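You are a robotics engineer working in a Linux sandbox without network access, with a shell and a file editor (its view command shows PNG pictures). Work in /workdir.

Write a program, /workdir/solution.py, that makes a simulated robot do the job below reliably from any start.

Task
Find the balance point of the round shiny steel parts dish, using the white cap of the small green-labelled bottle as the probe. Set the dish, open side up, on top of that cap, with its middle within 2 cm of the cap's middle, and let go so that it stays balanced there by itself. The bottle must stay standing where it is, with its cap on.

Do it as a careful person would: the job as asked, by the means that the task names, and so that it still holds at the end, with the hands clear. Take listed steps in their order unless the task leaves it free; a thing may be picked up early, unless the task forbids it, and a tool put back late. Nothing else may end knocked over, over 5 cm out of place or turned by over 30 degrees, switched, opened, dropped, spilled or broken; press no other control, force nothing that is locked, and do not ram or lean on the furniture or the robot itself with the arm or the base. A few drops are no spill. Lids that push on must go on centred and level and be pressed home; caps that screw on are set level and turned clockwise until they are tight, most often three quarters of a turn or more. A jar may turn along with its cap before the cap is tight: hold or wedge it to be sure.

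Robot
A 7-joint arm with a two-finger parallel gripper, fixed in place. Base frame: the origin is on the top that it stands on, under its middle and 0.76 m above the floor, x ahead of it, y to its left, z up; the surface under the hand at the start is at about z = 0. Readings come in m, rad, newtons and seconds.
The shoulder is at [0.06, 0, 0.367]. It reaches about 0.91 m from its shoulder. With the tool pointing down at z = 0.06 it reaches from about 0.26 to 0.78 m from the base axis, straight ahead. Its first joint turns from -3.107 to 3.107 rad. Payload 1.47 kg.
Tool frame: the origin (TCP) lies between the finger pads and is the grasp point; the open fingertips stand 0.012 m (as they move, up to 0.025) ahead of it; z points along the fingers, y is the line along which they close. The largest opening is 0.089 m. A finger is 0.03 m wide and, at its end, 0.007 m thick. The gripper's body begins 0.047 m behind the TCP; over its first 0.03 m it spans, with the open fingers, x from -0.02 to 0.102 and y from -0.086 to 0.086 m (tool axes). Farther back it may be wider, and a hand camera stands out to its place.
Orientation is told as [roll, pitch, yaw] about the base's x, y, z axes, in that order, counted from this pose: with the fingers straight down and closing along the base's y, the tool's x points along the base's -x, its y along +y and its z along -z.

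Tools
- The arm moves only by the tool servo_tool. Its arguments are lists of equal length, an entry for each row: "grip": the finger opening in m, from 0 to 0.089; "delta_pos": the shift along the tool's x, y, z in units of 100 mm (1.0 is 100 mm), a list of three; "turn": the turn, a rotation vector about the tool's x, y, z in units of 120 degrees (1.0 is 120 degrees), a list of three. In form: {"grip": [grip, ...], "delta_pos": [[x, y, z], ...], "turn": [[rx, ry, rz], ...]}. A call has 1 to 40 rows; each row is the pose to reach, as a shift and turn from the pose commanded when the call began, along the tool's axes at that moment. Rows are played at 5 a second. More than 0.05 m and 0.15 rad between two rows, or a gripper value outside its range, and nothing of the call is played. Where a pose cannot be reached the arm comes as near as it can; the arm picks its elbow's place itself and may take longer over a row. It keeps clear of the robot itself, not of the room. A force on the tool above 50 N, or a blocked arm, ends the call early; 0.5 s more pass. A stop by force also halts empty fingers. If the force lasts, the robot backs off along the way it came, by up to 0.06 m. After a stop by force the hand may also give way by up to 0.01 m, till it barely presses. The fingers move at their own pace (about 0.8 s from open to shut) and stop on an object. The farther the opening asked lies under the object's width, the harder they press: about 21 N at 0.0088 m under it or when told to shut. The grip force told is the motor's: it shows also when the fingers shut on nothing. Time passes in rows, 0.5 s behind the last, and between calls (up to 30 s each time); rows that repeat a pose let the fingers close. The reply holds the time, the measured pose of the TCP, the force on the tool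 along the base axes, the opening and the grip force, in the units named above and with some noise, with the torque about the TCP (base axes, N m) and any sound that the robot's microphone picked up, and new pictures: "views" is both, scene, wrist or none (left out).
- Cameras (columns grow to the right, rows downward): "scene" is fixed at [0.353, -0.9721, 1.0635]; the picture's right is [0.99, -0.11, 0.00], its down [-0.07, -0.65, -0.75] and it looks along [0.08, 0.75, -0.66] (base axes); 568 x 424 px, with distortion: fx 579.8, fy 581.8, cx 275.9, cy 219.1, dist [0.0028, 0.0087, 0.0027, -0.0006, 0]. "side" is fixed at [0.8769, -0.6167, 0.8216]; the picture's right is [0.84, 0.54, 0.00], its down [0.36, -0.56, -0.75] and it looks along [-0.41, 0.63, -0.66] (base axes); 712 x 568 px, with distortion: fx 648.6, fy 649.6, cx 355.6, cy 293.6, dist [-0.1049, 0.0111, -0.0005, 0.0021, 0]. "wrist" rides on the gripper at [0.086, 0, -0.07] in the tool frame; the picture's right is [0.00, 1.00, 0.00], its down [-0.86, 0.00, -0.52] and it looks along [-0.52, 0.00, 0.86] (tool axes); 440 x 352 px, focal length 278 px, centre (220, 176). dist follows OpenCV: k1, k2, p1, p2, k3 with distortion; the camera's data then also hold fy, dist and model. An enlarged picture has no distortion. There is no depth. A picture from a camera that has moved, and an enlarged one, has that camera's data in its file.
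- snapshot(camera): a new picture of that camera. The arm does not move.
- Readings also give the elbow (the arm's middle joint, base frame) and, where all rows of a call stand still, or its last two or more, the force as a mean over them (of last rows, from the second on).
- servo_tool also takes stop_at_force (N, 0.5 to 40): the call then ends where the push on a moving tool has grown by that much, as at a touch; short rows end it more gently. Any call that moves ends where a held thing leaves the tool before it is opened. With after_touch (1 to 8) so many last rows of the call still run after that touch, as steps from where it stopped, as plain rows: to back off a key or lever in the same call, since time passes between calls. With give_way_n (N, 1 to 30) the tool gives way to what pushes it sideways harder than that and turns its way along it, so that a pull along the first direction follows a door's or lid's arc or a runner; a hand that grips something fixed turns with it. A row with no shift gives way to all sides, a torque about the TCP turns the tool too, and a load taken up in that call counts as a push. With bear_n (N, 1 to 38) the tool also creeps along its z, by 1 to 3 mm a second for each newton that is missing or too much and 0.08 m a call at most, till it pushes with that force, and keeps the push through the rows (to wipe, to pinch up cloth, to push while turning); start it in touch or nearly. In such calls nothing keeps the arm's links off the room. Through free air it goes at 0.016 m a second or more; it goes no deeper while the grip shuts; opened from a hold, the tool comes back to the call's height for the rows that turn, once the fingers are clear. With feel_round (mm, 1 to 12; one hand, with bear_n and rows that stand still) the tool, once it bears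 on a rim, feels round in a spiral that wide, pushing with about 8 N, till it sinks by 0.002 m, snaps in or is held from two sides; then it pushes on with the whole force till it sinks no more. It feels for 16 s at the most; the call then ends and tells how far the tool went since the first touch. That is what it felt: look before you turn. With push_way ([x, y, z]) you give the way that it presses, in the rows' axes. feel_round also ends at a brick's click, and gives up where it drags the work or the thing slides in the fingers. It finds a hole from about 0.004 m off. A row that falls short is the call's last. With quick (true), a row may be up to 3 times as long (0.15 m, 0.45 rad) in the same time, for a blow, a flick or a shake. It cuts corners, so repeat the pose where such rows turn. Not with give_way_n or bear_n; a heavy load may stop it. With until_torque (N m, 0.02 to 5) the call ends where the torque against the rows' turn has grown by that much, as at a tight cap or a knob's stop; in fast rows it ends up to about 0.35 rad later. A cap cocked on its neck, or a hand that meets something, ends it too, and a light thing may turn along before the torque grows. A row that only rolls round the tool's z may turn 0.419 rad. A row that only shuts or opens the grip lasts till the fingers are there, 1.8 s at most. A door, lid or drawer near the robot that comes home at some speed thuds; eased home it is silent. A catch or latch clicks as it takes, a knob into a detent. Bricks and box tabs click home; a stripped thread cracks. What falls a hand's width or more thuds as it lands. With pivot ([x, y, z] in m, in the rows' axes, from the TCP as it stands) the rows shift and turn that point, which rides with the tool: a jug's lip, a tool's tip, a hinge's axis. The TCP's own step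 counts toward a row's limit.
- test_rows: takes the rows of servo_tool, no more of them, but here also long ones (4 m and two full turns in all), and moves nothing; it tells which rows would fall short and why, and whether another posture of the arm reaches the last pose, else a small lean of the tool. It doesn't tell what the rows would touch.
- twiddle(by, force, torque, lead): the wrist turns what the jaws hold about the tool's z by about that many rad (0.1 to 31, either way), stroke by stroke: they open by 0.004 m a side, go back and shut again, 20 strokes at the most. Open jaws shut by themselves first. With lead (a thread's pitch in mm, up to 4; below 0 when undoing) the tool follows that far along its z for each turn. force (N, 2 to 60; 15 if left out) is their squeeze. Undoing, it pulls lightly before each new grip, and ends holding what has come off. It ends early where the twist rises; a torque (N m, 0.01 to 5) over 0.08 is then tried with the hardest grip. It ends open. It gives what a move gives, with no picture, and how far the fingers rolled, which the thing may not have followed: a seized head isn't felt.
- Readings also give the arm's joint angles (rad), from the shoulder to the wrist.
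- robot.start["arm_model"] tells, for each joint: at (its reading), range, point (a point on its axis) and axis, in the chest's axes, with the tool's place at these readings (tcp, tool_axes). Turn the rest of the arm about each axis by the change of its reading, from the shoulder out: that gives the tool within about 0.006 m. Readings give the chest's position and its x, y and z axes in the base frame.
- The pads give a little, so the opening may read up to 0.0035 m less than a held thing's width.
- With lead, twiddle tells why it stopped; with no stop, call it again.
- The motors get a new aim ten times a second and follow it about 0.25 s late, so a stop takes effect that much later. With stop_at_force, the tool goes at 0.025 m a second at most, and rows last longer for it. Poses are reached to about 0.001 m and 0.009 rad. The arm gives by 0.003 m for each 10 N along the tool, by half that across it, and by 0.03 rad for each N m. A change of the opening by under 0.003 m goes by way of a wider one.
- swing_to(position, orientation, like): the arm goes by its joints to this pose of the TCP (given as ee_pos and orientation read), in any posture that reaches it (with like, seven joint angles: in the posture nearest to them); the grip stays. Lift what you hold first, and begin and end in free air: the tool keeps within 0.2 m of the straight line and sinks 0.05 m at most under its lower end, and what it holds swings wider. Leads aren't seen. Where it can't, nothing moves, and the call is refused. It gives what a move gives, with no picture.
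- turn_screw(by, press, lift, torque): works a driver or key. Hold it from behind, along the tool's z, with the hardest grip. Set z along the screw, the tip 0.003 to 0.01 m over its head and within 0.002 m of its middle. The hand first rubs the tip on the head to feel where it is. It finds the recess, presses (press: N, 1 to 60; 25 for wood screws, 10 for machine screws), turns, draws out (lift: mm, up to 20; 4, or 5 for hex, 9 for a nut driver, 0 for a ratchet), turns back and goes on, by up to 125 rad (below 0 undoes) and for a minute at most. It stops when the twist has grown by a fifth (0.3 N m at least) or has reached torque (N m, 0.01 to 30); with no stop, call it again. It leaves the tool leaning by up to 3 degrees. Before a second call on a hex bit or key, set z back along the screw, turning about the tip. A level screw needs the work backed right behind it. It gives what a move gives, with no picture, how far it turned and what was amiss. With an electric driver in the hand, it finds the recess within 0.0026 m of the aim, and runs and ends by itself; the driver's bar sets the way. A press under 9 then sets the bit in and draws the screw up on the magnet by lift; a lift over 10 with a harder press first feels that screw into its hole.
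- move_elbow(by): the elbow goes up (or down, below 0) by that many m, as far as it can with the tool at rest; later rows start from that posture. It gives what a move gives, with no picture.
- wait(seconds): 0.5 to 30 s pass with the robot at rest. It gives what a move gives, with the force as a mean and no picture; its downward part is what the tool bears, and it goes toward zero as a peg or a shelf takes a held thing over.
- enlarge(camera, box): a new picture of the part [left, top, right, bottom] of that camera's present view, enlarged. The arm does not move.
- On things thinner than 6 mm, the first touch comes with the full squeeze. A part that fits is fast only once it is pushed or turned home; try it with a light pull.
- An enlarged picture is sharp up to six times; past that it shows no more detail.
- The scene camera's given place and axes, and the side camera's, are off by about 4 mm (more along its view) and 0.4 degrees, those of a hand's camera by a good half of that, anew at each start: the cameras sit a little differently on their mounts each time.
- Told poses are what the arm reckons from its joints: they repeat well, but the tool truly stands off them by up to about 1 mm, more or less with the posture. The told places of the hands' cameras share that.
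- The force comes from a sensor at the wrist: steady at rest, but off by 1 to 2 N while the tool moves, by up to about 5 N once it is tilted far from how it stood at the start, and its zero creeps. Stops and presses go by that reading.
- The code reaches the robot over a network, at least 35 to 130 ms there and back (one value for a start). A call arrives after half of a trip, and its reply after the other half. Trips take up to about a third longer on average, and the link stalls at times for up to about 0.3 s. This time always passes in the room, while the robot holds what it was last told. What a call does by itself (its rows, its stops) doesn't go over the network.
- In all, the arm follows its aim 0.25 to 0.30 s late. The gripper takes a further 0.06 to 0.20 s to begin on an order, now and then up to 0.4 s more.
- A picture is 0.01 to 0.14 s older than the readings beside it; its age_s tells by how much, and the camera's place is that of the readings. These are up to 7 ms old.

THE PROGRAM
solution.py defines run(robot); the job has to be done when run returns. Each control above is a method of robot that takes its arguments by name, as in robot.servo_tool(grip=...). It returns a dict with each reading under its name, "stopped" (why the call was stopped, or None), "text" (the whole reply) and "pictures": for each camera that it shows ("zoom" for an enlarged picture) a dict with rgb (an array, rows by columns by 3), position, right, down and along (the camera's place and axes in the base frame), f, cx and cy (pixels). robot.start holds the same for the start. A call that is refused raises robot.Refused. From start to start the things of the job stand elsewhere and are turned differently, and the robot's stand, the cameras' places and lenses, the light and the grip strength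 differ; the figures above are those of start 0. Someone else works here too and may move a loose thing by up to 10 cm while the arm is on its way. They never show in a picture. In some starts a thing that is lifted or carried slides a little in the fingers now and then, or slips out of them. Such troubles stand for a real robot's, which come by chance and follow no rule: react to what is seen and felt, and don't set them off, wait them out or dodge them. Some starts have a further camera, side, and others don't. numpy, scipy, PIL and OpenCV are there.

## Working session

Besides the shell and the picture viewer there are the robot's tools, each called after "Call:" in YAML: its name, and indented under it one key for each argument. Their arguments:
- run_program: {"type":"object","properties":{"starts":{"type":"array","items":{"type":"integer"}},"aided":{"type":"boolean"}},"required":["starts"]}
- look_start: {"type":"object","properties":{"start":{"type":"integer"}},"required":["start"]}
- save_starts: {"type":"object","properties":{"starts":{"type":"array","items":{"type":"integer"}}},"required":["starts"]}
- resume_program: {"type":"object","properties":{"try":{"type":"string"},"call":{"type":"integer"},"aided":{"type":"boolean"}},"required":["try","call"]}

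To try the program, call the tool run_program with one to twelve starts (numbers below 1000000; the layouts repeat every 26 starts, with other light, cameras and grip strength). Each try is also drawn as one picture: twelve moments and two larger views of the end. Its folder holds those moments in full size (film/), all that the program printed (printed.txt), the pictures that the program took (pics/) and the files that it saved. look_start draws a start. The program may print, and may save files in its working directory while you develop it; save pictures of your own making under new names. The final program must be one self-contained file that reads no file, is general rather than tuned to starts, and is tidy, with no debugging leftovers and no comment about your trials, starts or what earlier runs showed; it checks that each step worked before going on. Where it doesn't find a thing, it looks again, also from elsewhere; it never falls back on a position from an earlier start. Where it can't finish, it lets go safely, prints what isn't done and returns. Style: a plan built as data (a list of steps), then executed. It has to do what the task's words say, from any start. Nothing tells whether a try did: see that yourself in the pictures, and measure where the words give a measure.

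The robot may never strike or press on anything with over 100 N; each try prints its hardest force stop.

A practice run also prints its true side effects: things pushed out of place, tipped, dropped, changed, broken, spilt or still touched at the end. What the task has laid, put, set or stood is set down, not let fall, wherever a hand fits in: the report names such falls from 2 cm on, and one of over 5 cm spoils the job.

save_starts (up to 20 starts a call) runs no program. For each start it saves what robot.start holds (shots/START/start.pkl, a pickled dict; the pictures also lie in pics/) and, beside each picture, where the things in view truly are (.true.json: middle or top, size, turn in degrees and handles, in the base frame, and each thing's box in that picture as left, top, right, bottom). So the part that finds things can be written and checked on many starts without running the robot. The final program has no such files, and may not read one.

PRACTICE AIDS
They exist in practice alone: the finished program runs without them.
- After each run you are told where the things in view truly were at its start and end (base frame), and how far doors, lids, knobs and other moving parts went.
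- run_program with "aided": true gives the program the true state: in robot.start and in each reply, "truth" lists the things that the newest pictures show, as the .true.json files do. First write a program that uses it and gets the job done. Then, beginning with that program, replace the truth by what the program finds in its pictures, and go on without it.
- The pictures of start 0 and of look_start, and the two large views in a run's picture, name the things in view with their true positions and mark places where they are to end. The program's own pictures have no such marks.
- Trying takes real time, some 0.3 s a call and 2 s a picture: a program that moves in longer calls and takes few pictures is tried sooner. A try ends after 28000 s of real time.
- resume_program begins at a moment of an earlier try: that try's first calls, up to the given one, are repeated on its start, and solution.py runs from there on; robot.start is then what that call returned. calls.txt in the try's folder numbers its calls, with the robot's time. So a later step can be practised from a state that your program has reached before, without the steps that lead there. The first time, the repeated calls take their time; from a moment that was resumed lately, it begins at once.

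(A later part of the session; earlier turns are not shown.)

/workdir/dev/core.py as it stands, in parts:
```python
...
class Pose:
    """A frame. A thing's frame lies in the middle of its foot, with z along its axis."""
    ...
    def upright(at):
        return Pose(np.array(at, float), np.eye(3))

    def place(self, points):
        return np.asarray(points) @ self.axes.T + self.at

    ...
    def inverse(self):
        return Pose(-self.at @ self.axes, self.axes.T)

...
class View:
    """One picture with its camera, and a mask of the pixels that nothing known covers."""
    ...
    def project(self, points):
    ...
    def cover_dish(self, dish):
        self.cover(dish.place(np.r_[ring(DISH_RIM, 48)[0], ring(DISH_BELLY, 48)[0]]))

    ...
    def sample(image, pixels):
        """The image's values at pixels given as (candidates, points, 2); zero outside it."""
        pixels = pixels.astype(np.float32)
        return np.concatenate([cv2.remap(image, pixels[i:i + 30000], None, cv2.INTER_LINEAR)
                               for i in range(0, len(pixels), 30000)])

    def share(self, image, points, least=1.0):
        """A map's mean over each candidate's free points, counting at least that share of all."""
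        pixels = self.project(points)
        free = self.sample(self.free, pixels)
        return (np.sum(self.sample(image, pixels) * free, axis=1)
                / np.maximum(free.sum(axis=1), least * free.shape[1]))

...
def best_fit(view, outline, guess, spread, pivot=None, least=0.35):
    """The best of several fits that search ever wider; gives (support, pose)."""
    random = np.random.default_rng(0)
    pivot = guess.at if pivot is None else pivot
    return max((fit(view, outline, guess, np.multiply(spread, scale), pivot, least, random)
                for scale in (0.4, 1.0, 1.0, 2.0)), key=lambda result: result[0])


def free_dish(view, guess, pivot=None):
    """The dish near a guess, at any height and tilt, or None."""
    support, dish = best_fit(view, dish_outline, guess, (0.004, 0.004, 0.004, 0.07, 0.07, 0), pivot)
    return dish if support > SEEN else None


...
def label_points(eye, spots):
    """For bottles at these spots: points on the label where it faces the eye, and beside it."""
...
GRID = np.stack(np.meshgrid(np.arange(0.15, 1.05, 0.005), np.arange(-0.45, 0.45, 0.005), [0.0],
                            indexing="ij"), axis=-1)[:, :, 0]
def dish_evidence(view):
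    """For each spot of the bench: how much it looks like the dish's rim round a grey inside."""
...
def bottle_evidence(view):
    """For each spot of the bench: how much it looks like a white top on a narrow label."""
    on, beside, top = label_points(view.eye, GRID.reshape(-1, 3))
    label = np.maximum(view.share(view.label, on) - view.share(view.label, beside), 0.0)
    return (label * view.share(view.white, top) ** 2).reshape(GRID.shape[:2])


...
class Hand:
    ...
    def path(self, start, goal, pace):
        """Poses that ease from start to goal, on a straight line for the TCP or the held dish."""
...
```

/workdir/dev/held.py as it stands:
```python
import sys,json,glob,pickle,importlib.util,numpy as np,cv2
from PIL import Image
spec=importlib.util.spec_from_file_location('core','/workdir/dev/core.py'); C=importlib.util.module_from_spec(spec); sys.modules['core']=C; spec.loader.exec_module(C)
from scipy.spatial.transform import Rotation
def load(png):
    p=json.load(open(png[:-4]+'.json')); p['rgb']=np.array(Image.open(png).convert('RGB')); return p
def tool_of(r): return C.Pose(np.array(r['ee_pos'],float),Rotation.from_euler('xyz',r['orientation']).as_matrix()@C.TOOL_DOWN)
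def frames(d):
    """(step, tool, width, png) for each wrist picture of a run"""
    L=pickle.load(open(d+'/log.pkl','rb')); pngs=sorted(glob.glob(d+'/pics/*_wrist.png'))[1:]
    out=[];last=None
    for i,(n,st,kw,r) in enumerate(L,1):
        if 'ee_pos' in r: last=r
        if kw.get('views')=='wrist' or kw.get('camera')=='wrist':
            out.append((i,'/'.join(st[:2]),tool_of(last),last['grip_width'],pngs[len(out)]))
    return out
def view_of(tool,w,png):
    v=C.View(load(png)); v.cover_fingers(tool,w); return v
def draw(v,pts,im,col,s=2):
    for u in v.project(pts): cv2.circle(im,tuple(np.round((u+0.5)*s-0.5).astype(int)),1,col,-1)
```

```bash
cd /workdir && cat > dev/t_margin.py <<'EOF'
import sys; sys.path.insert(0,'/workdir/dev')
from held import *
from multiprocessing import Pool
import os
cv2.setNumThreads(1)
B={0:(.392,-.058),1:(.383,.064),2:(.343,-.031),3:(.419,-.061),4:(.428,.109),5:(.44,.012),6:(.481,-.1),7:(.383,.117),8:(.406,.018),9:(.377,-.058),10:(.356,.02),11:(.376,.011),14:(.382,.109),15:(.471,-.033),16:(.433,.004),17:(.377,.065),18:(.307,-.067),19:(.642,.07),20:(.604,.078),21:(.418,.07),22:(.381,.129),23:(.408,.071),24:(.389,.071),25:(.545,.053)}
def peak(maps,t=None):
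    total=sum(0.95*C.ndimage.maximum_filter(m,5)+0.05*m for m in maps)
    if t is None: t=C.GRID[np.unravel_index(np.argmax(total),total.shape)][:2]
    d=np.linalg.norm(C.GRID[...,:2]-t,axis=-1)
    return '%.2f/%.2f'%(total[d<0.025].max(),total[d>0.05].max())
def job(d):
    s=int(d.split('start')[1])
    if s%26 not in B: return ''
    b=C.Pose.upright([*B[s%26],0]); F=frames(d); o='%4d'%s
    views=[view_of(*F[0][2:])]
    for c in ('scene','side'):
        p=sorted(glob.glob(d+f'/pics/*_{c}.png'))
        if len(p)>1: views.append(C.View(load(p[1])))
    o+=' n%d D %s B %s'%(len(views),peak([C.dish_evidence(v) for v in views]),peak([C.bottle_evidence(v) for v in views],b.at[:2]))
    held=C.PINCHED_DISH; hs=[];bs=[];cs=[]
    for i,st,tool,w,png in F:
        k=st.split('/')[0]
        if k not in('measure_cap','centre','set_down','lift','carry','try_balance'): continue
        v=view_of(tool,w,png)
        if k=='lift': held=C.PINCHED_DISH
        if k!='measure_cap' or w<0.011:
            sup,dish=C.best_fit(v,C.dish_outline,tool@held,(0.004,0.004,0.004,0.07,0.07,0),tool.at); held=tool.inverse()@dish; hs.append(sup); v.cover_dish(dish)
        if k in('measure_cap','centre','set_down'):
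            sup,q=C.best_fit(v,C.bottle_outline,b,(0.008,0.008,0,0,0,0),least=0.2)
            on,_,top=C.label_points(v.eye,q.at[None]); bs.append(sup); cs.append(v.share(v.label,on,0.2)[0])
    return o+' held min %.2f bottle first %.2f min %.2f colour first %.2f min %.2f'%(min(hs),bs[0],min(bs),cs[0],min(cs))
if __name__=='__main__':
    with Pool(2) as p:
        for o in p.map(job,sum([sorted(glob.glob('/workdir/runs/%s_*'%a)) for a in sys.argv[1:]],[])): print(o)
EOF
OMP_NUM_THREADS=1 python3 dev/t_margin.py 008 014
```

```text
  40 n3 D 3.80/0.09 B 1.82/0.27 held min 0.61 bottle first 0.71 min 0.67 colour first 0.36 min 0.36
  41 n3 D 4.38/0.15 B 1.92/0.20 held min 0.59 bottle first 0.73 min 0.65 colour first 0.23 min 0.23
  42 n3 D 4.30/0.14 B 1.70/0.15 held min 0.62 bottle first 0.73 min 0.65 colour first 0.20 min 0.16
  43 n3 D 4.28/0.21 B 2.08/0.20 held min 0.57 bottle first 0.70 min 0.67 colour first 0.31 min 0.31
  44 n3 D 3.78/0.29 B 1.92/0.26 held min 0.62 bottle first 0.73 min 0.64 colour first 0.56 min 0.42
  45 n3 D 3.56/0.23 B 1.43/0.20 held min 0.71 bottle first 0.70 min 0.65 colour first 0.22 min 0.13
  46 n3 D 3.50/0.19 B 1.55/0.22 held min 0.73 bottle first 0.75 min 0.60 colour first 0.13 min 0.13
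  47 n3 D 3.94/0.15 B 1.72/0.20 held min 0.61 bottle first 0.74 min 0.68 colour first 0.16 min 0.16
  48 n3 D 4.31/0.36 B 1.38/0.15 held min 0.63 bottle first 0.75 min 0.75 colour first 0.32 min 0.32
  49 n3 D 4.72/0.35 B 1.71/0.21 held min 0.59 bottle first 0.69 min 0.69 colour first 0.29 min 0.29
  50 n3 D 3.69/0.18 B 1.52/0.22 held min 0.57 bottle first 0.73 min 0.68 colour first 0.25 min 0.25
  51 n3 D 3.71/0.14 B 1.75/0.12 held min 0.73 bottle first 0.72 min 0.67 colour first 0.45 min 0.45
 104 n3 D 3.88/0.17 B 1.82/0.12 held min 0.56 bottle first 0.72 min 0.64 colour first 0.27 min 0.27
 105 n3 D 4.27/0.20 B 1.78/0.10 held min 0.59 bottle first 0.73 min 0.67 colour first 0.20 min 0.20
 106 n3 D 3.93/0.44 B 1.99/0.19 held min 0.59 bottle first 0.76 min 0.68 colour first 0.31 min 0.31
 107 n3 D 3.82/0.34 B 2.08/0.47 held min 0.63 bottle first 0.71 min 0.66 colour first 0.21 min 0.21
 108 n3 D 3.84/0.19 B 1.52/0.24 held min 0.61 bottle first 0.75 min 0.69 colour first 0.40 min 0.30
 109 n3 D 4.20/0.11 B 2.10/0.15 held min 0.58 bottle first 0.71 min 0.59 colour first 0.35 min 0.35
 110 n3 D 3.89/0.19 B 2.22/0.22 held min 0.58 bottle first 0.72 min 0.63 colour first 0.29 min 0.29
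 111 n3 D 4.03/0.25 B 2.01/0.13 held min 0.59 bottle first 0.75 min 0.67 colour first 0.42 min 0.42
 112 n3 D 3.92/0.18 B 1.90/0.21 held min 0.56 bottle first 0.73 min 0.62 colour first 0.33 min 0.33
 113 n3 D 3.63/0.17 B 1.87/0.26 held min 0.59 bottle first 0.71 min 0.60 colour first 0.42 min 0.42
 114 n3 D 4.06/0.39 B 1.86/0.17 held min 0.61 bottle first 0.69 min 0.69 colour first 0.40 min 0.40
 115 n3 D 3.50/0.35 B 2.25/0.24 held min 0.58 bottle first 0.72 min 0.61 colour first 0.33 min 0.33
```

```bash
cd /workdir && cat > /tmp/t.py <<'EOF'
import sys; sys.path.insert(0,'/workdir/dev')
from t_margin import *
ims=[]
for d in ('008_start45','008_start46','008_start47','008_start42','014_start105','014_start107'):
    s=int(d.split('start')[1]); b=C.Pose.upright([*B[s%26],0])
    F=frames('runs/'+d)
    for k in ('measure_cap','set_down'):
        i,st,tool,w,png=[f for f in F if f[1].startswith(k)][0 if k=='measure_cap' else -1]
        v=view_of(tool,w,png)
        if k=='set_down': v.cover_dish(C.free_dish(v,tool@C.PINCHED_DISH,tool.at))
        sup,q=C.best_fit(v,C.bottle_outline,b,(0.008,0.008,0,0,0,0),least=0.2)
        on,be,top=C.label_points(v.eye,q.at[None]); px=v.project(on); fr=v.sample(v.free,px)[0]>0.5
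        L=np.log(cv2.GaussianBlur(v.rgb,(0,0),0.7)+8); c=v.sample(L,px)[0][fr]; cb=v.sample(L,v.project(be))[0][v.sample(v.free,v.project(be))[0]>.5]
        print(d,k,fr.sum(),'g-r',np.round(np.percentile(c[:,1]-c[:,0],[25,50,75]),2),'g-b',np.round(np.percentile(c[:,1]-c[:,2],[25,50,75]),2),'g',np.exp(np.median(c[:,1])).round(),'bench',np.round([np.median(cb[:,1]-cb[:,0]),np.median(cb[:,1]-cb[:,2])],2),'share %.2f white %.2f'%(v.share(v.label,on,0.2)[0],v.share(v.white,top)[0]))
        u=v.project(q.place([0,0,0.05])).astype(int); im=np.pad(v.rgb,((60,60),(60,60),(0,0)))[u[1]:u[1]+120,u[0]:u[0]+120]
        ims.append(cv2.resize(im.astype(np.uint8),None,fx=2,fy=2))
Image.fromarray(np.vstack([np.hstack(ims[::2]),np.hstack(ims[1::2])])).save('/tmp/a.png')
EOF
python3 /tmp/t.py
```

```text
008_start45 measure_cap 20 g-r [0.5  0.6  0.69] g-b [-0.31 -0.22 -0.17] g 112.0 bench [ 0.35 -0.45] share 0.22 white 1.00
008_start45 set_down 14 g-r [0.6  0.63 0.69] g-b [-0.2  -0.18 -0.17] g 75.0 bench [ 0.31 -0.43] share 0.33 white 0.00
008_start46 measure_cap 20 g-r [0.04 0.1  0.46] g-b [-0.29 -0.23 -0.16] g 97.0 bench [ 0.24 -0.42] share 0.13 white 1.00
008_start46 set_down 14 g-r [0.56 0.61 0.64] g-b [-0.11 -0.08 -0.06] g 52.0 bench [ 0.17 -0.38] share 0.69 white 0.00
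008_start47 measure_cap 20 g-r [0.14 0.37 0.53] g-b [-0.27 -0.21 -0.18] g 111.0 bench [ 0.3  -0.45] share 0.16 white 1.00
008_start47 set_down 14 g-r [-0.5  -0.45 -0.37] g-b [-0.2  -0.08 -0.04] g 69.0 bench [ 0.29 -0.46] share 0.70 white 0.00
008_start42 measure_cap 20 g-r [0.5  0.55 0.6 ] g-b [-0.26 -0.23 -0.18] g 112.0 bench [ 0.28 -0.42] share 0.20 white 1.00
008_start42 set_down 15 g-r [0.63 0.78 0.81] g-b [-0.16 -0.04 -0.01] g 92.0 bench [ 0.3  -0.45] share 0.72 white 0.00
014_start105 measure_cap 20 g-r [0.13 0.36 0.51] g-b [-0.29 -0.23 -0.17] g 110.0 bench [ 0.27 -0.45] share 0.20 white 1.00
014_start105 set_down 14 g-r [-0.54 -0.52 -0.34] g-b [-0.19 -0.05 -0.01] g 73.0 bench [ 0.28 -0.46] share 0.70 white 0.00
014_start107 measure_cap 20 g-r [0.19 0.56 0.62] g-b [-0.24 -0.21 -0.17] g 124.0 bench [ 0.3  -0.44] share 0.21 white 1.00
014_start107 set_down 14 g-r [0.71 0.84 0.85] g-b [-0.13 -0.03  0.  ] g 83.0 bench [ 0.3  -0.48] share 0.81 white 0.00
```

View /tmp/a.png

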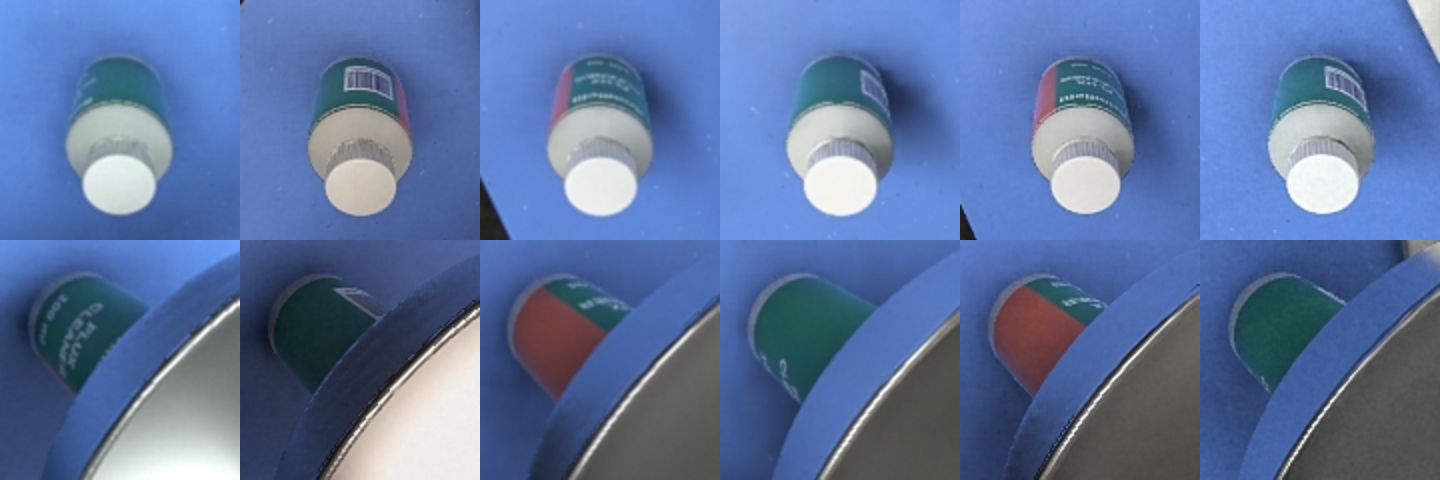

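```bash
cd /workdir && wc -l dev/core.py && cat dev/mk.sh && sed -n 1,420p dev/core.py
```

```text
810 dev/core.py
#!/bin/bash
cd /workdir; cat dev/core.py "$@" > solution.py; python3 -c "import ast;ast.parse(open('solution.py').read())"
"""Balances the steel parts dish on the cap of the green-labelled bottle.

The dish is pinched by its wall, centred over the cap by sight and lowered by feel. The grip is
then eased so that the cap alone bears it: if it tips it is caught and shifted, if it stays level
the hand leaves. PLAN, at the end of the file, lists the steps.
"""
import itertools
from dataclasses import dataclass
from typing import Callable

import cv2
import numpy as np
from scipy import ndimage
from scipy.spatial.transform import Rotation

UP = np.array([0.0, 0.0, 1.0])
TOOL_DOWN = np.diag([-1.0, 1.0, -1.0])

# The things' shapes, as rings: (radius, height over the foot) in metres.
DISH_RIM = (0.0745, 0.042)
DISH_FLOOR = (0.0625, 0.0145)
DISH_BELLY = (0.065, 0.014)
CAP_TOP = (0.0137, 0.122)
CAP_SKIRT = (0.0137, 0.106)
LABEL_TOP = (0.0227, 0.086)
LABEL_FOOT = (0.0227, 0.011)

# The pinch: where the TCP sits on the dish's wall, and how far that wall leans outward (rad).
PINCH = (0.0715, 0.040)
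WALL_LEAN = 0.35

# Finger openings (m), and the range that they read when shut on the wall.
ASTRIDE, EASED, SHUT = 0.035, (0.013, 0.020), 0.0
WALL_WIDTHS = (0.0015, 0.011)

TRAVEL_HEIGHT = 0.20    # of the TCP: a held dish passes over the cap
BACK_OUT = 0.06         # along the fingers: they are clear of the rim
GOAL_RADIUS = 0.02      # from the cap's middle to the dish's
SEEN = 0.5              # least edge support for the dish's outline
MAX_SETBACKS = 24

# The arm: places to overlook the bench from, a roomy posture, and its stretch (m).
LOOKOUTS = [(0.44, 0.14, 0.44), (0.62, 0.14, 0.42), (0.44, -0.02, 0.44), (0.56, 0.28, 0.40)]
ELBOW_UP = [0.35, -0.4, 0.0, 2.0, 0.0, 1.2, -1.3]
SHOULDER = np.array([0.06, 0.0, 0.367])
WRIST = (0.0, 0.0, -0.29)
EASY_STRETCH, FULL_STRETCH = 0.45, 0.72

# Turns of the hand round the dish, from the side that faces the robot. Negative ones bring it to
# the bench's open side.
PICK_TURNS = (0.0, -0.45, -0.9, -1.35, -1.8, -2.25, -2.7, 0.45, 0.9)
PLACE_TURNS = (0.0, -0.45, -0.9, -1.35, -1.8)

# A hand that leans more than the wall reaches farther, and tilts the dish as it shuts.
PICK_LEANS = (WALL_LEAN, 0.5, 0.65, 0.8)

# Points that span the fingers, the gripper's body and its camera, in the tool frame.
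HAND_POINTS = np.array([
    *itertools.product((-0.015, 0.015), (-0.03, 0.0, 0.03), (0.02, -0.02)),
    *itertools.product((-0.04, 0.0, 0.04), np.linspace(-0.07, 0.07, 5), (-0.047, -0.09, -0.14)),
    *itertools.product((0.075, 0.11), (-0.03, 0.0, 0.03), (-0.047, -0.09, -0.14))])

# A finger as blocks: half the width, then (z, thickness) at each end, in the tool frame.
FINGERTIPS = 0.025
FINGER_BLOCKS = [(0.015, (FINGERTIPS, 0.007), (-0.012, 0.007)),
                 (0.008, (0.010, 0.014), (-0.015, 0.014)),
                 (0.014, (-0.012, 0.012), (-0.030, 0.020))]


# ------------------------------------------------------------------------------------- geometry

def unit(v):
    return v / np.linalg.norm(v, axis=-1, keepdims=True)


def about(axis, angle):
    return Rotation.from_euler(axis, angle).as_matrix()


def ramp(value, low, high):
    return np.clip((value - low) / (high - low), 0.0, 1.0)


def tipping(axis):
    """The least turn that takes the vertical to this axis."""
    hinge = np.cross(UP, axis)
    sine = np.linalg.norm(hinge)
    return Rotation.from_rotvec(hinge * np.arctan2(sine, axis[2]) / max(sine, 1e-9)).as_matrix()


@dataclass
class Pose:
    """A frame. A thing's frame lies in the middle of its foot, with z along its axis."""
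    at: np.ndarray
    axes: np.ndarray

    @staticmethod
    def upright(at):
        return Pose(np.array(at, float), np.eye(3))

    def place(self, points):
        return np.asarray(points) @ self.axes.T + self.at

    def local(self, points):
        return (np.asarray(points) - self.at) @ self.axes

    def __matmul__(self, other):
        return Pose(self.place(other.at), self.axes @ other.axes)

    def inverse(self):
        return Pose(-self.at @ self.axes, self.axes.T)

    def shifted(self, by):
        return Pose(self.at + by, self.axes)

    def backed(self, by):
        return self.shifted(-by * self.axes[:, 2])

    def raised_to(self, height):
        return self.shifted(max(0.0, height - self.at[2]) * UP)

    def apart(self, other):
        """The level distance to another frame."""
        return float(np.linalg.norm((self.at - other.at)[:2]))

    @property
    def tilt(self):
        return float(np.arccos(np.clip(self.axes[2, 2], -1.0, 1.0)))

    @property
    def bearing(self):
        return float(np.arctan2(self.at[1], self.at[0]))


def pinch_axes(heading, lean=WALL_LEAN):
    """The tool's axes on the wall of a level dish that lies in this direction from the hand."""
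    return about("z", heading) @ about("y", -lean) @ about("z", -np.pi / 2) @ TOOL_DOWN


def pinch_pose(dish, heading, lean=WALL_LEAN):
    on_wall = Pose(about("z", heading) @ [-PINCH[0], 0.0, PINCH[1]], pinch_axes(heading, lean))
    return Pose(dish.at, tipping(dish.axes[:, 2])) @ on_wall


# How the dish is expected to sit in the tool frame, until it has been measured there.
PINCHED_DISH = pinch_pose(Pose.upright([0.0, 0.0, 0.0]), 0.0).inverse()


def hand_gap(tool, bottle):
    """The level gap between the bottle and the parts of the hand that are low enough to hit it."""
    points = np.concatenate([tool.backed(k * BACK_OUT).place(HAND_POINTS) for k in (0, 0.5, 1)])
    low = points[points[:, 2] < CAP_TOP[1] + 0.015]
    return np.linalg.norm((low - bottle.at)[:, :2], axis=1).min(initial=1.0) - LABEL_TOP[0]


def stretch(tool):
    """The distance from the shoulder to the wrist."""
    return np.linalg.norm(tool.place(WRIST) - SHOULDER)


def awkwardness(tool):
    return abs(stretch(tool) - EASY_STRETCH)


# --------------------------------------------------------------------------------------- vision

def ring(shape, count):
    """Points on a ring and the ring's direction at each, in the thing's own frame."""
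    angle = np.linspace(0.0, 2 * np.pi, count, endpoint=False)
    cos, sin = np.cos(angle), np.sin(angle)
    return (np.c_[shape[0] * cos, shape[0] * sin, np.full(count, shape[1])],
            np.c_[-sin, cos, np.zeros(count)])


def behind(shape, eye, points):
    """Which points the eye sees through the disc that a ring bounds."""
    share = (shape[1] - eye[2]) / (points[:, 2] - eye[2])
    crossing = eye[:2] + share[:, None] * (points[:, :2] - eye[:2])
    return (share > 0) & (share < 0.999) & (np.linalg.norm(crossing, axis=1) < shape[0])


def dish_outline(eye):
    """The rim, the floor's edge as far as it shows inside, and the belly as it shows outside."""
    rim, rim_way = ring(DISH_RIM, 90)
    floor, floor_way = ring(DISH_FLOOR, 72)
    belly, belly_way = ring(DISH_BELLY, 72)
    inside = behind((DISH_RIM[0] - 0.003, DISH_RIM[1]), eye, floor)
    outside = ~behind((DISH_RIM[0] + 0.002, DISH_RIM[1]), eye, belly)
    return (np.r_[rim, floor[inside], belly[outside]],
            np.r_[rim_way, floor_way[inside], belly_way[outside]])


def bottle_outline(eye):
    """The cap's edge, the label's borders and the body's two sides, as far as they show."""
    parts = [ring(CAP_TOP, 48), ring(LABEL_TOP, 40)]
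    foot, foot_way = ring(LABEL_FOOT, 40)
    facing = np.sum((eye[:2] - foot[:, :2]) * foot[:, :2], axis=1) > 0
    parts.append((foot[facing], foot_way[facing]))
    radius, distance = LABEL_TOP[0], np.linalg.norm(eye[:2])
    if distance > 1.2 * radius:
        heights = np.linspace(LABEL_FOOT[1], LABEL_TOP[1], 16)
        for side in (-1, 1):
            angle = np.arctan2(eye[1], eye[0]) + side * np.arccos(radius / distance)
            edge = np.tile([radius * np.cos(angle), radius * np.sin(angle)], (len(heights), 1))
            parts.append((np.c_[edge, heights], np.tile(UP, (len(heights), 1))))
    points, ways = (np.concatenate(part) for part in zip(*parts))
    hidden = behind(CAP_TOP, eye, points) | behind(CAP_SKIRT, eye, points)
    return points[~hidden], ways[~hidden]


class View:
    """One picture with its camera, and a mask of the pixels that nothing known covers."""

    def __init__(self, picture):
        self.rgb = np.asarray(picture["rgb"], np.float32)
        self.eye = np.asarray(picture["position"], float)
        self.axes = np.array([picture[name] for name in ("right", "down", "along")], float)
        self.focal = np.array([picture["f"], picture.get("fy", picture["f"])])
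        self.centre = np.array([picture["cx"], picture["cy"]])
        self.dist = np.asarray(picture.get("dist", np.zeros(5)), float)
        self.free = np.ones(self.rgb.shape[:2], np.float32)

        # Edge direction, as a doubled angle, times a strength that levels off at one.
        tone = cv2.GaussianBlur(np.log(self.rgb + 25.0), (0, 0), 0.8)
        dx, dy = (cv2.Sobel(tone, cv2.CV_32F, i, 1 - i, scale=1 / 8) for i in (1, 0))
        xx, yy, xy = (np.sum(a * b, axis=2) for a, b in ((dx, dx), (dy, dy), (dx, dy)))
        self.edges = {0: np.dstack([xx - yy, 2 * xy]) / (xx + yy + 0.05 ** 2)[..., None]}

        # Maps from 0 to 1: plain grey, white, and the label's green or its orange panel.
        red, green, blue = np.log(cv2.GaussianBlur(self.rgb, (0, 0), 0.7) + 8.0).transpose(2, 0, 1)
        self.grey = ramp(np.maximum(abs(red - green), abs(blue - green)), 0.32, 0.2)
        self.white = self.grey * ramp(np.exp(green), 70.0, 110.0)
        self.label = np.maximum(ramp(green - red, 0.2, 0.45) * ramp(green - blue, -0.25, -0.05),
                                ramp(red - green, 0.2, 0.45) * ramp(red - blue, 0.0, 0.25))

    @staticmethod
    def take(robot, camera):
        return View(robot.snapshot(camera=camera)["pictures"][camera])

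    def project(self, points):
        local = (points - self.eye) @ self.axes.T
        flat = local[..., :2] / np.maximum(local[..., 2:], 1e-3)
        if self.dist.any():
            k1, k2, p1, p2, k3 = self.dist
            x, y = flat[..., 0], flat[..., 1]
            r2 = np.minimum(x * x + y * y, 1.5)
            gain = 1 + r2 * (k1 + r2 * (k2 + r2 * k3))
            flat = np.stack([x * gain + 2 * p1 * x * y + p2 * (r2 + 2 * x * x),
                             y * gain + p1 * (r2 + 2 * y * y) + 2 * p2 * x * y], axis=-1)
        return np.clip(flat * self.focal + self.centre - 0.5, -3e4, 3e4)

    def cover(self, points):
        """Masks the convex body that these points span, with a margin."""
        hull = cv2.convexHull(np.round(self.project(points)).astype(np.int32))
        cv2.fillConvexPoly(self.free, hull, 0.0)
        cv2.polylines(self.free, [hull], True, 0.0, 9)

    def cover_fingers(self, tool, opening):
        for side, (half, *ends) in itertools.product((-1, 1), FINGER_BLOCKS):
            self.cover(tool.place([(x, side * (opening / 2 + y), z) for x in (-half, half)
                                   for z, thickness in ends for y in (0.0, thickness)]))

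    def cover_dish(self, dish):
        self.cover(dish.place(np.r_[ring(DISH_RIM, 48)[0], ring(DISH_BELLY, 48)[0]]))

    @staticmethod
    def sample(image, pixels):
        """The image's values at pixels given as (candidates, points, 2); zero outside it."""
        pixels = pixels.astype(np.float32)
        return np.concatenate([cv2.remap(image, pixels[i:i + 30000], None, cv2.INTER_LINEAR)
                               for i in range(0, len(pixels), 30000)])

    def share(self, image, points, least=1.0):
        """A map's mean over each candidate's free points, counting at least that share of all."""
        pixels = self.project(points)
        free = self.sample(self.free, pixels)
        return (np.sum(self.sample(image, pixels) * free, axis=1)
                / np.maximum(free.sum(axis=1), least * free.shape[1]))

    def support(self, points, ways, blur, least):
        """How well the picture's edges run along each candidate outline, up to about 0.8."""
        if blur not in self.edges:
            self.edges[blur] = cv2.GaussianBlur(self.edges[0], (0, 0), blur)
        pixels = self.project(points)
        du, dv = np.moveaxis(self.project(points + 1e-3 * ways) - pixels, -1, 0)
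        edge = self.sample(self.edges[blur], pixels)
        along = edge[..., 0] * (dv * dv - du * du) - edge[..., 1] * 2 * du * dv
        free = self.sample(self.free, pixels)
        return (np.sum(along / (du * du + dv * dv + 1e-12) * free, axis=1)
                / np.maximum(free.sum(axis=1), least * free.shape[1]))


def fit(view, outline, guess, spread, pivot, least, random):
    """Moves a pose until its outline lies on the picture's edges; gives (support, pose).

    spread says how far off the guess may be: along the base's axes, then about them at the pivot.
    """
    pose, scatter, count = guess, np.diag(spread), 900
    for blur in (5.0, 2.5, 1.2):
        points, ways = outline(pose.local(view.eye))
        for _ in range(3):
            moves = random.standard_normal((count, 6)) @ scatter
            moves[0] = 0.0
            turns = Rotation.from_rotvec(moves[:, 3:]).as_matrix().transpose(0, 2, 1)
            tried = (pose.place(points) - pivot) @ turns + (pivot + moves[:, :3])[:, None]
            scores = view.support(tried, ways @ pose.axes.T @ turns, blur, least)
            best = np.argsort(-scores)[:count // 25]
            shift, turn = moves[best[0], :3], turns[best[0]].T
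            pose = Pose(turn @ (pose.at - pivot) + pivot + shift, turn @ pose.axes)
            pivot = pivot + shift
            values, vectors = np.linalg.eigh(np.cov(moves[best].T) + np.diag(spread / 40) ** 2)
            scatter, count = 1.2 * (vectors * np.sqrt(np.maximum(values, 0.0))).T, 300
    return float(scores[best[0]]), pose


def best_fit(view, outline, guess, spread, pivot=None, least=0.35):
    """The best of several fits that search ever wider; gives (support, pose)."""
    random = np.random.default_rng(0)
    pivot = guess.at if pivot is None else pivot
    return max((fit(view, outline, guess, np.multiply(spread, scale), pivot, least, random)
                for scale in (0.4, 1.0, 1.0, 2.0)), key=lambda result: result[0])


def free_dish(view, guess, pivot=None):
    """The dish near a guess, at any height and tilt, or None."""
    support, dish = best_fit(view, dish_outline, guess, (0.004, 0.004, 0.004, 0.07, 0.07, 0), pivot)
    return dish if support > SEEN else None


def resting_dish(view, guess):
    """The dish near a guess, flat on the bench or else propped up on something, or None."""
    flat = Pose.upright(guess.at * [1, 1, 0])
    support, dish = best_fit(view, dish_outline, flat, (0.008, 0.008, 0, 0, 0, 0))
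    if support > 0.62:
        return dish
    loose_support, loose = best_fit(view, dish_outline, dish, (0.006, 0.006, 0.004, 0.1, 0.1, 0))
    if loose_support > max(support + 0.08, SEEN) and 0.05 < loose.tilt < 0.5 and loose.at[2] < 0.03:
        return loose
    return dish if support > SEEN else None


def label_points(eye, spots):
    """For bottles at these spots: points on the label where it faces the eye, and beside it."""
    front = unit((eye - spots) * [1, 1, 0] + 1e-9)
    frame = np.stack([front, np.cross(UP, front), np.broadcast_to(UP, front.shape)], axis=1)
    radius, heights = LABEL_TOP[0], np.linspace(LABEL_FOOT[1], LABEL_TOP[1], 7)[1:-1]
    on = [(radius * np.cos(angle), radius * np.sin(angle), z)
          for angle in (-0.9, -0.3, 0.3, 0.9) for z in heights]
    beside = [(0.0, side * 1.5 * radius, z) for side in (-1, 1) for z in heights]
    shoulder = [(0.016, y, 0.094) for y in (-0.009, 0.0, 0.009)]
    top = np.r_[ring((0.6 * CAP_TOP[0], CAP_TOP[1]), 6)[0], shoulder]
    return [spots[:, None] + np.array(part) @ frame for part in (on, beside, top)]


def standing_bottle(view, guess):
    """The bottle near a guess, or None."""
    support, bottle = best_fit(view, bottle_outline, guess, (0.008, 0.008, 0, 0, 0, 0), least=0.2)
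    on, _, top = label_points(view.eye, bottle.at[None])
    coloured = view.share(view.label, on, 0.2)[0] > 0.15 or view.share(view.white, top)[0] > 0.8
    return bottle if support > 0.42 and coloured else None


GRID = np.stack(np.meshgrid(np.arange(0.15, 1.05, 0.005), np.arange(-0.45, 0.45, 0.005), [0.0],
                            indexing="ij"), axis=-1)[:, :, 0]


def dish_evidence(view):
    """For each spot of the bench: how much it looks like the dish's rim round a grey inside."""
    spots = GRID.reshape(-1, 1, 3)
    rim, ways = ring(DISH_RIM, 36)
    pixels_per_metre = view.focal[0] * abs(view.axes[2, 2]) / max(view.eye[2] - DISH_RIM[1], 0.05)
    edge = view.support(spots + rim, ways, max(1.2, 0.0025 * pixels_per_metre), 0.7)
    grey = view.share(view.grey, spots + ring((0.7 * DISH_RIM[0], DISH_RIM[1]), 12)[0], 0.4)
    return (np.maximum(edge * grey / 0.7, 0.0) ** 4).reshape(GRID.shape[:2])


def bottle_evidence(view):
    """For each spot of the bench: how much it looks like a white top on a narrow label."""
    on, beside, top = label_points(view.eye, GRID.reshape(-1, 3))
    label = np.maximum(view.share(view.label, on) - view.share(view.label, beside), 0.0)
    return (label * view.share(view.white, top) ** 2).reshape(GRID.shape[:2])


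def best_spot(maps, enough):
    """The spot that the views agree on, allowing for their mounting errors, or None."""
    total = sum(0.95 * ndimage.maximum_filter(m, 5) + 0.05 * m for m in maps)
    index = np.unravel_index(np.argmax(total), total.shape)
    return Pose.upright(GRID[index]) if total[index] > enough else None


# --------------------------------------------------------------------------------------- motion

class Setback(Exception):
    """A step did not work out. The plan goes on from the named step; with none, it ends."""

    def __init__(self, reason, resume):
        super().__init__(reason)
        self.resume = resume


class Hand:
    """The tool's motions and readings. held is the dish's pose in the tool frame, if pinched."""

    def __init__(self, robot):
        self.robot = robot
        self.reading = robot.start
        self.grip = min(robot.start["grip_width"], 0.089)
        self.held = None

    @property
    def pose(self):
        turn = Rotation.from_euler("xyz", self.reading["orientation"]).as_matrix()
        return Pose(np.array(self.reading["ee_pos"], float), turn @ TOOL_DOWN)

    @property
    def pinching(self):
        return WALL_WIDTHS[0] < self.reading["grip_width"] < WALL_WIDTHS[1]

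    def rows(self, poses):
        steps = [self.pose.inverse() @ pose for pose in poses]
```

```bash
cd /workdir && sed -n 420,900p dev/core.py
```

```text
        steps = [self.pose.inverse() @ pose for pose in poses]
        return {"grip": [self.grip] * len(steps),
                "delta_pos": [(step.at / 0.1).tolist() for step in steps],
                "turn": [(Rotation.from_matrix(step.axes).as_rotvec() / np.radians(120)).tolist()
                         for step in steps]}

    def path(self, start, goal, pace):
        """Poses that ease from start to goal, on a straight line for the TCP or the held dish."""
        pivot = np.zeros(3) if self.held is None else self.held.at
        turn = Rotation.from_matrix(start.axes.T @ goal.axes).as_rotvec()
        shift = goal.place(pivot) - start.place(pivot)
        even_rows = max(np.linalg.norm(shift) / pace, np.linalg.norm(turn) / 0.13, 0.1)
        count = int(np.ceil(1.5 * even_rows))
        poses = []
        for time in np.arange(1, count + 1) / count:
            share = time * time * (3 - 2 * time)
            axes = start.axes @ Rotation.from_rotvec(share * turn).as_matrix()
            poses.append(Pose(start.place(pivot) + share * shift - axes @ pivot, axes))
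        return poses

    def reaches(self, *goals):
        poses = [self.pose, *goals]
        path = [pose for leg in zip(poses, goals) for pose in self.path(*leg, 0.05)]
        some = np.linspace(len(path) - 1, 0, min(len(path), 40)).round().astype(int)[::-1]
        verdict = self.robot.test_rows(**self.rows([path[i] for i in some]))
        return "fall short" not in verdict["text"]

    def note(self, reading):
        self.reading = reading
        if self.held is not None and not self.pinching:
            self.held = None
            raise Setback("the dish slipped out of the fingers", "withdraw")

    def play(self, poses, **options):
        self.note(self.robot.servo_tool(**self.rows(poses), **options))

    def move(self, goal, pace=0.035):
        poses = self.path(self.pose, goal, pace) + [goal]
        for first in range(0, len(poses), 40):
            self.play(poses[first:first + 40])
            if self.reading["stopped"]:
                break
        off = goal.inverse() @ self.pose
        if np.linalg.norm(off.at) > 0.012 or Rotation.from_matrix(off.axes).magnitude() > 0.06:
            raise Setback("the arm did not get to where it was sent", "get ready")

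    def rise(self, height=TRAVEL_HEIGHT):
        if self.pose.at[2] < height - 0.01:
            self.move(self.pose.raised_to(height), 0.03)

    def travel(self, goal):
        """Goes up, over and down to the goal."""
        self.rise()
        if goal.at[2] < TRAVEL_HEIGHT - 0.01:
            self.move(goal.raised_to(TRAVEL_HEIGHT))
        self.move(goal)

    def feel_along(self, shift, pitch, force):
        """Shifts in short even rows, stopping at a touch."""
        count = int(np.clip(np.ceil(np.linalg.norm(shift) / pitch), 1, 40))
        poses = [self.pose.shifted(shift * (i + 1) / count) for i in range(count)]
        self.play(poses, stop_at_force=force)

        self.grip = opening
        self.play([self.pose] * 3)

    def support_force(self):
        """The upward force on the tool at rest."""
        self.note(self.robot.wait(seconds=0.5))
        return self.reading["mean force"][2]

    def view(self):
        """The wrist camera's picture from where the tool stands."""
        view = View.take(self.robot, "wrist")
        view.cover_fingers(self.pose, self.reading["grip_width"])
        return view

    def holding(self, spot, heading):
        """The tool's pose that has the dish level at a spot, lying in this direction from it."""
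        held, axes = self.held or PINCHED_DISH, pinch_axes(heading)
        axes = tipping(axes @ held.axes[:, 2]).T @ axes
        return Pose(spot - axes @ held.at, axes)


# ---------------------------------------------------------------------------------------- steps

class Job:
    """What is known of the scene, and the steps of the plan."""

    def __init__(self, robot):
        self.robot = robot
        self.hand = Hand(robot)
        self.cameras = [name for name in robot.start["pictures"] if name != "wrist"]
        self.lookouts = itertools.cycle(LOOKOUTS)
        self.fresh_lookout = False
        self.dish = None
        self.bottle = None
        self.pick_heading = 0.0
        self.pick_lean = WALL_LEAN
        self.place_heading = 0.0
        self.balance_shift = np.zeros(3)

    def over_cap(self, gap):
        spot = self.bottle.at + self.balance_shift + (CAP_TOP[1] + gap) * UP
        return self.hand.holding(spot, self.place_heading)

    def look_at_held(self):
        """Measures how the dish sits in the fingers; gives the view, with the dish masked."""
        view, tool = self.hand.view(), self.hand.pose
        dish = free_dish(view, tool @ self.hand.held, tool.at)
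        if dish is None:
            raise Setback("the dish does not sit in the fingers as it should", "get ready")
        self.hand.held = tool.inverse() @ dish
        view.cover_dish(dish)
        return view

    def look_past_hand(self):
        return self.look_at_held() if self.hand.held else self.hand.view()

    def look_at_resting(self):
        """Measures where the dish lies; gives how far that is from where it was thought to be."""
        view = self.hand.view()
        dish = resting_dish(view, self.dish)
        if dish is None:
            spot = best_spot([dish_evidence(view)], 0.1)
            dish = spot and resting_dish(view, spot)
        if dish is None:
            raise Setback("the dish is not where it was seen", "survey")
        moved, self.dish = dish.apart(self.dish), dish
        return moved

    def off_centre(self):
        """Measures the held dish and the bottle under it; gives how far the dish is off its aim."""
        bottle = standing_bottle(self.look_at_held(), self.bottle)
        if bottle is None:
            raise Setback("the bottle is not under the dish", "survey")
        self.bottle = bottle
        return (self.hand.pose @ self.hand.held).apart(bottle.shifted(self.balance_shift))

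    def put_back(self):
        """Stands a held dish on the spot that it came from, and takes the hand away."""
        hand = self.hand
        if hand.held is not None:
            spot = self.dish.at * [1, 1, 0]
            low = hand.holding(spot + 0.03 * UP, self.pick_heading)
            if (hand.pose @ hand.held).apart(self.dish) > 0.03:
                hand.travel(low.raised_to(TRAVEL_HEIGHT))
            hand.feel_along((low.at[2] - hand.pose.at[2]) * UP, 0.005, 4.0)
            if not hand.reading["stopped"]:
                hand.feel_along(-0.04 * UP, 0.002, 3.0)
            hand.held = None
        self.withdraw()

    def get_ready(self):
        """Frees the hand and swings the arm, elbow up and wrist mid-range, to a lookout."""
        if self.hand.grip < ASTRIDE:
            self.put_back()
        self.hand.rise(0.38)
        turn = Rotation.from_matrix(pinch_axes(0.0) @ TOOL_DOWN).as_euler("xyz").tolist()
        lookout = Pose.upright(next(self.lookouts))
        self.hand.note(self.robot.swing_to(position=lookout.at.tolist(), orientation=turn,
                                           like=ELBOW_UP))
        if self.hand.pose.apart(lookout) > 0.02:
            raise Setback("the arm did not swing to its lookout", "get ready")
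        self.fresh_lookout = True

    def survey(self):
        """Finds the bottle, and the dish unless it is held, with all cameras."""
        hand, bottle_maps, dish_maps = self.hand, [], []
        hand.rise()
        for look in range(len(LOOKOUTS) + 1):
            if look or not (self.fresh_lookout or hand.held):
                hand.move(Pose(np.array(next(self.lookouts)), pinch_axes(0.0)))
            self.fresh_lookout = False
            views = [self.look_past_hand()] + [View.take(self.robot, name) for name in self.cameras]
            bottle_maps += [bottle_evidence(view) for view in views]
            dish_maps += [dish_evidence(view) for view in views if hand.held is None]
            bottle = best_spot(bottle_maps, 0.35)
            dish = self.dish if hand.held else best_spot(dish_maps, 0.35)
            if bottle and dish:
                self.bottle, self.dish = bottle, dish
                return
        raise Setback(f"no {'upright dish' if bottle else 'standing bottle'} was found", None)

    def measure_cap(self):
        """Picks the side from which the dish will go on the cap, and looks closely from there."""
        hand, top = self.hand, self.bottle.at + CAP_TOP[1] * UP
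        headings = sorted((self.bottle.bearing + turn for turn in PLACE_TURNS),
                          key=lambda heading: awkwardness(hand.holding(top, heading)))
        for heading in headings:
            lookout = hand.holding(top + about("z", heading) @ [0.115, 0.03, 0.115], heading)
            if hand.reaches(lookout, hand.holding(top, heading)):
                break
        else:
            raise Setback("the cap is out of reach", "get ready")
        self.place_heading = heading
        hand.rise(lookout.at[2])
        hand.move(lookout)
        bottle = standing_bottle(self.look_past_hand(), self.bottle)
        if bottle is None:
            raise Setback("the bottle is not where it was seen", "survey")
        self.bottle = bottle

    def pick_side(self):
        """The easiest heading and lean that bring the hand to the dish, clear of the bottle."""
        options = []
        for lean, turn in itertools.product(PICK_LEANS, PICK_TURNS):
            heading = self.dish.bearing + turn
            tool = pinch_pose(self.dish, heading, lean)
            gap = hand_gap(tool, self.bottle)
            if gap > 0.018 and stretch(tool) < FULL_STRETCH:
                cost = awkwardness(tool) + 0.1 * (turn > 0) + 5 * max(0.0, 0.045 - gap) + 3 * lean
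                options.append((cost, heading, lean))
        for _, heading, lean in sorted(options):
            tool = pinch_pose(self.dish, heading, lean)
            hover = tool.backed(BACK_OUT)
            if self.hand.reaches(hover.raised_to(TRAVEL_HEIGHT), hover, tool):
                return heading, lean
        raise Setback("the dish is out of the hand's reach", "get ready")

    def on_wall(self):
        return pinch_pose(self.dish, self.pick_heading, self.pick_lean)

    def aim(self):
        """Brings the open fingers over the dish's wall, and sees that it lies where they aim."""
        hand = self.hand
        hand.grip = ASTRIDE
        hand.rise()
        self.pick_heading, self.pick_lean = self.pick_side()
        hand.travel(self.on_wall().backed(BACK_OUT))
        if self.look_at_resting() > 0.012:
            raise Setback("the dish has been moved", "aim")
        hand.move(self.on_wall().backed(BACK_OUT - 0.015))
        if self.look_at_resting() > 0.005:
            raise Setback("the dish has been moved", "aim")

    def pinch(self):
        """Lowers the fingers astride the wall, sees that it is between them, and shuts them."""
        hand, tool = self.hand, self.on_wall()
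        hand.feel_along(tool.at - hand.pose.at, 0.005, 5.0)
        dish = free_dish(hand.view(), self.dish)
        arrived = np.linalg.norm(hand.pose.at - tool.at) < 0.005
        if not arrived or dish is None or dish.apart(self.dish) > 0.01:
            self.withdraw()
            raise Setback("the fingers did not come astride the dish's wall", "aim")
        hand.set_grip(SHUT)
        if not hand.pinching:
            self.withdraw()
            raise Setback("the fingers did not shut on the dish's wall", "aim")

    def check_hold(self):
        """Puts the dish back unless it hangs clear of the bench, level and deep in the fingers."""
        hand = self.hand
        self.look_at_held()
        dish = hand.pose @ hand.held
        pinched_depth = FINGERTIPS - hand.held.place(ring(DISH_RIM, 90)[0])[:, 2].min()
        if dish.at[2] < 0.012 or dish.tilt > 0.2 or pinched_depth < 0.012:
            self.put_back()
            raise Setback("the hold on the dish is poor", "aim")

    def lift(self):
        """Lifts the dish off the bench, inward if it lay far out, and away from a near bottle."""
        inward = about("z", self.pick_heading) @ [0.17 * (WALL_LEAN - self.pick_lean), 0.0, 0.0]
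        room = self.dish.apart(self.bottle) - DISH_RIM[0] - LABEL_TOP[0]
        aside = unit((self.dish.at - self.bottle.at) * [1, 1, 0]) * max(0.0, 0.02 - room)
        self.dish, self.hand.held = self.dish.shifted(inward + aside), PINCHED_DISH
        self.hand.move(self.hand.holding(self.dish.at + 0.03 * UP, self.pick_heading), 0.012)
        self.check_hold()

    def carry(self):
        """Takes the dish up, and over to the bottle."""
        self.hand.rise()
        self.check_hold()
        self.hand.move(self.over_cap(0.038))

    def centre(self):
        """Levels the dish and brings it to just over the cap, measuring both in one picture."""
        self.off_centre()
        for _ in range(4):
            self.hand.move(self.over_cap(0.010), 0.015)
            if self.off_centre() < 0.004 and (self.hand.pose @ self.hand.held).tilt < 0.045:
                return
        raise Setback("the dish did not come to rest over the cap", "carry")

    def set_down(self):
        """Lowers the dish until the cap is felt to bear it."""
        hand = self.hand
        hanging = hand.support_force()
        hand.feel_along(-0.022 * UP, 0.001, 2.0)
        for _ in range(6):
            if hand.support_force() - hanging > 1.0:
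                break
            hand.play([hand.pose.shifted(-0.0007 * UP)])
        else:
            raise Setback("the cap was not felt under the dish", "survey")
        if self.off_centre() > 0.007 or (hand.pose @ hand.held).tilt > 0.09:
            hand.move(hand.pose.shifted(0.012 * UP), 0.006)
            raise Setback("the dish shifted on its way down", "centre")

    def try_balance(self):
        """Eases the grip by stages, so that the dish is free to tip but can still be caught."""
        hand = self.hand
        held, hand.held = hand.held, None
        for opening in EASED:
            hand.set_grip(opening)
            dish = free_dish(hand.view(), hand.pose @ held)
            if dish is None or dish.tilt > 0.06:
                break
        else:
            return
        hand.held = held
        hand.set_grip(SHUT)
        if dish:
            shift = self.balance_shift - 0.008 * unit(dish.axes[:, 2] * [1, 1, 0])
            self.balance_shift = shift / max(1.0, np.linalg.norm(shift) / (0.75 * GOAL_RADIUS))
        hand.move(hand.pose.shifted(0.012 * UP), 0.006)
        raise Setback("the dish tipped on the cap and was caught", "centre")

    def withdraw(self):
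        """Opens the fingers and draws them out along the wall."""
        self.hand.set_grip(ASTRIDE)
        self.hand.move(self.hand.pose.backed(BACK_OUT), 0.015)

    def confirm(self):
        """Stands clear, and sees from one of two heights that the dish stays level on the cap."""
        hand, expected = self.hand, self.bottle.shifted(self.balance_shift + CAP_TOP[1] * UP)
        for _ in range(2):
            hand.move(hand.pose.shifted(0.05 * UP))
            hand.note(self.robot.wait(seconds=1.5))
            dish = free_dish(hand.view(), expected)
            if dish is None or dish.tilt > 0.09 or abs(dish.at[2] - CAP_TOP[1]) > 0.015:
                continue
            offset = dish.apart(self.bottle)
            if offset < GOAL_RADIUS:
                print(f"Done: the dish rests on the cap, {1000 * offset:.0f} mm off its middle.")
                return
        raise Setback("the dish is not on the cap", "survey")


@dataclass
class Step:
    name: str
    action: Callable[[Job], None]
    only_empty_handed: bool = False


PLAN = [
    Step("get ready", Job.get_ready),
    Step("survey", Job.survey),
    Step("measure cap", Job.measure_cap),
    Step("aim", Job.aim, only_empty_handed=True),
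    Step("pinch", Job.pinch, only_empty_handed=True),
    Step("lift", Job.lift, only_empty_handed=True),
    Step("carry", Job.carry),
    Step("centre", Job.centre),
    Step("set down", Job.set_down),
    Step("try balance", Job.try_balance),
    Step("withdraw", Job.withdraw),
    Step("confirm", Job.confirm),
]


def execute(plan, job):
    """Runs the steps in order, going back after setbacks; gives the steps that are left undone."""
    names = [step.name for step in plan]
    index = setbacks = 0
    while index < len(plan):
        step = plan[index]
        try:
            if not (step.only_empty_handed and job.hand.held):
                step.action(job)
            index += 1
        except (Setback, job.robot.Refused) as trouble:
            print(f"{step.name}: {trouble}")
            resume, setbacks = getattr(trouble, "resume", names[0]), setbacks + 1
            if resume is None or setbacks > MAX_SETBACKS:
                return names[index:]
            index = names.index(resume)
    return []


def run(robot):
    job = Job(robot)
    undone = execute(PLAN, job)
    if undone:
        try:
            job.put_back()
        except (Setback, robot.Refused) as trouble:
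            print(f"letting go: {trouble}")
        print(f"Not done: the dish is not balanced on the cap. Steps left: {', '.join(undone)}.")
```

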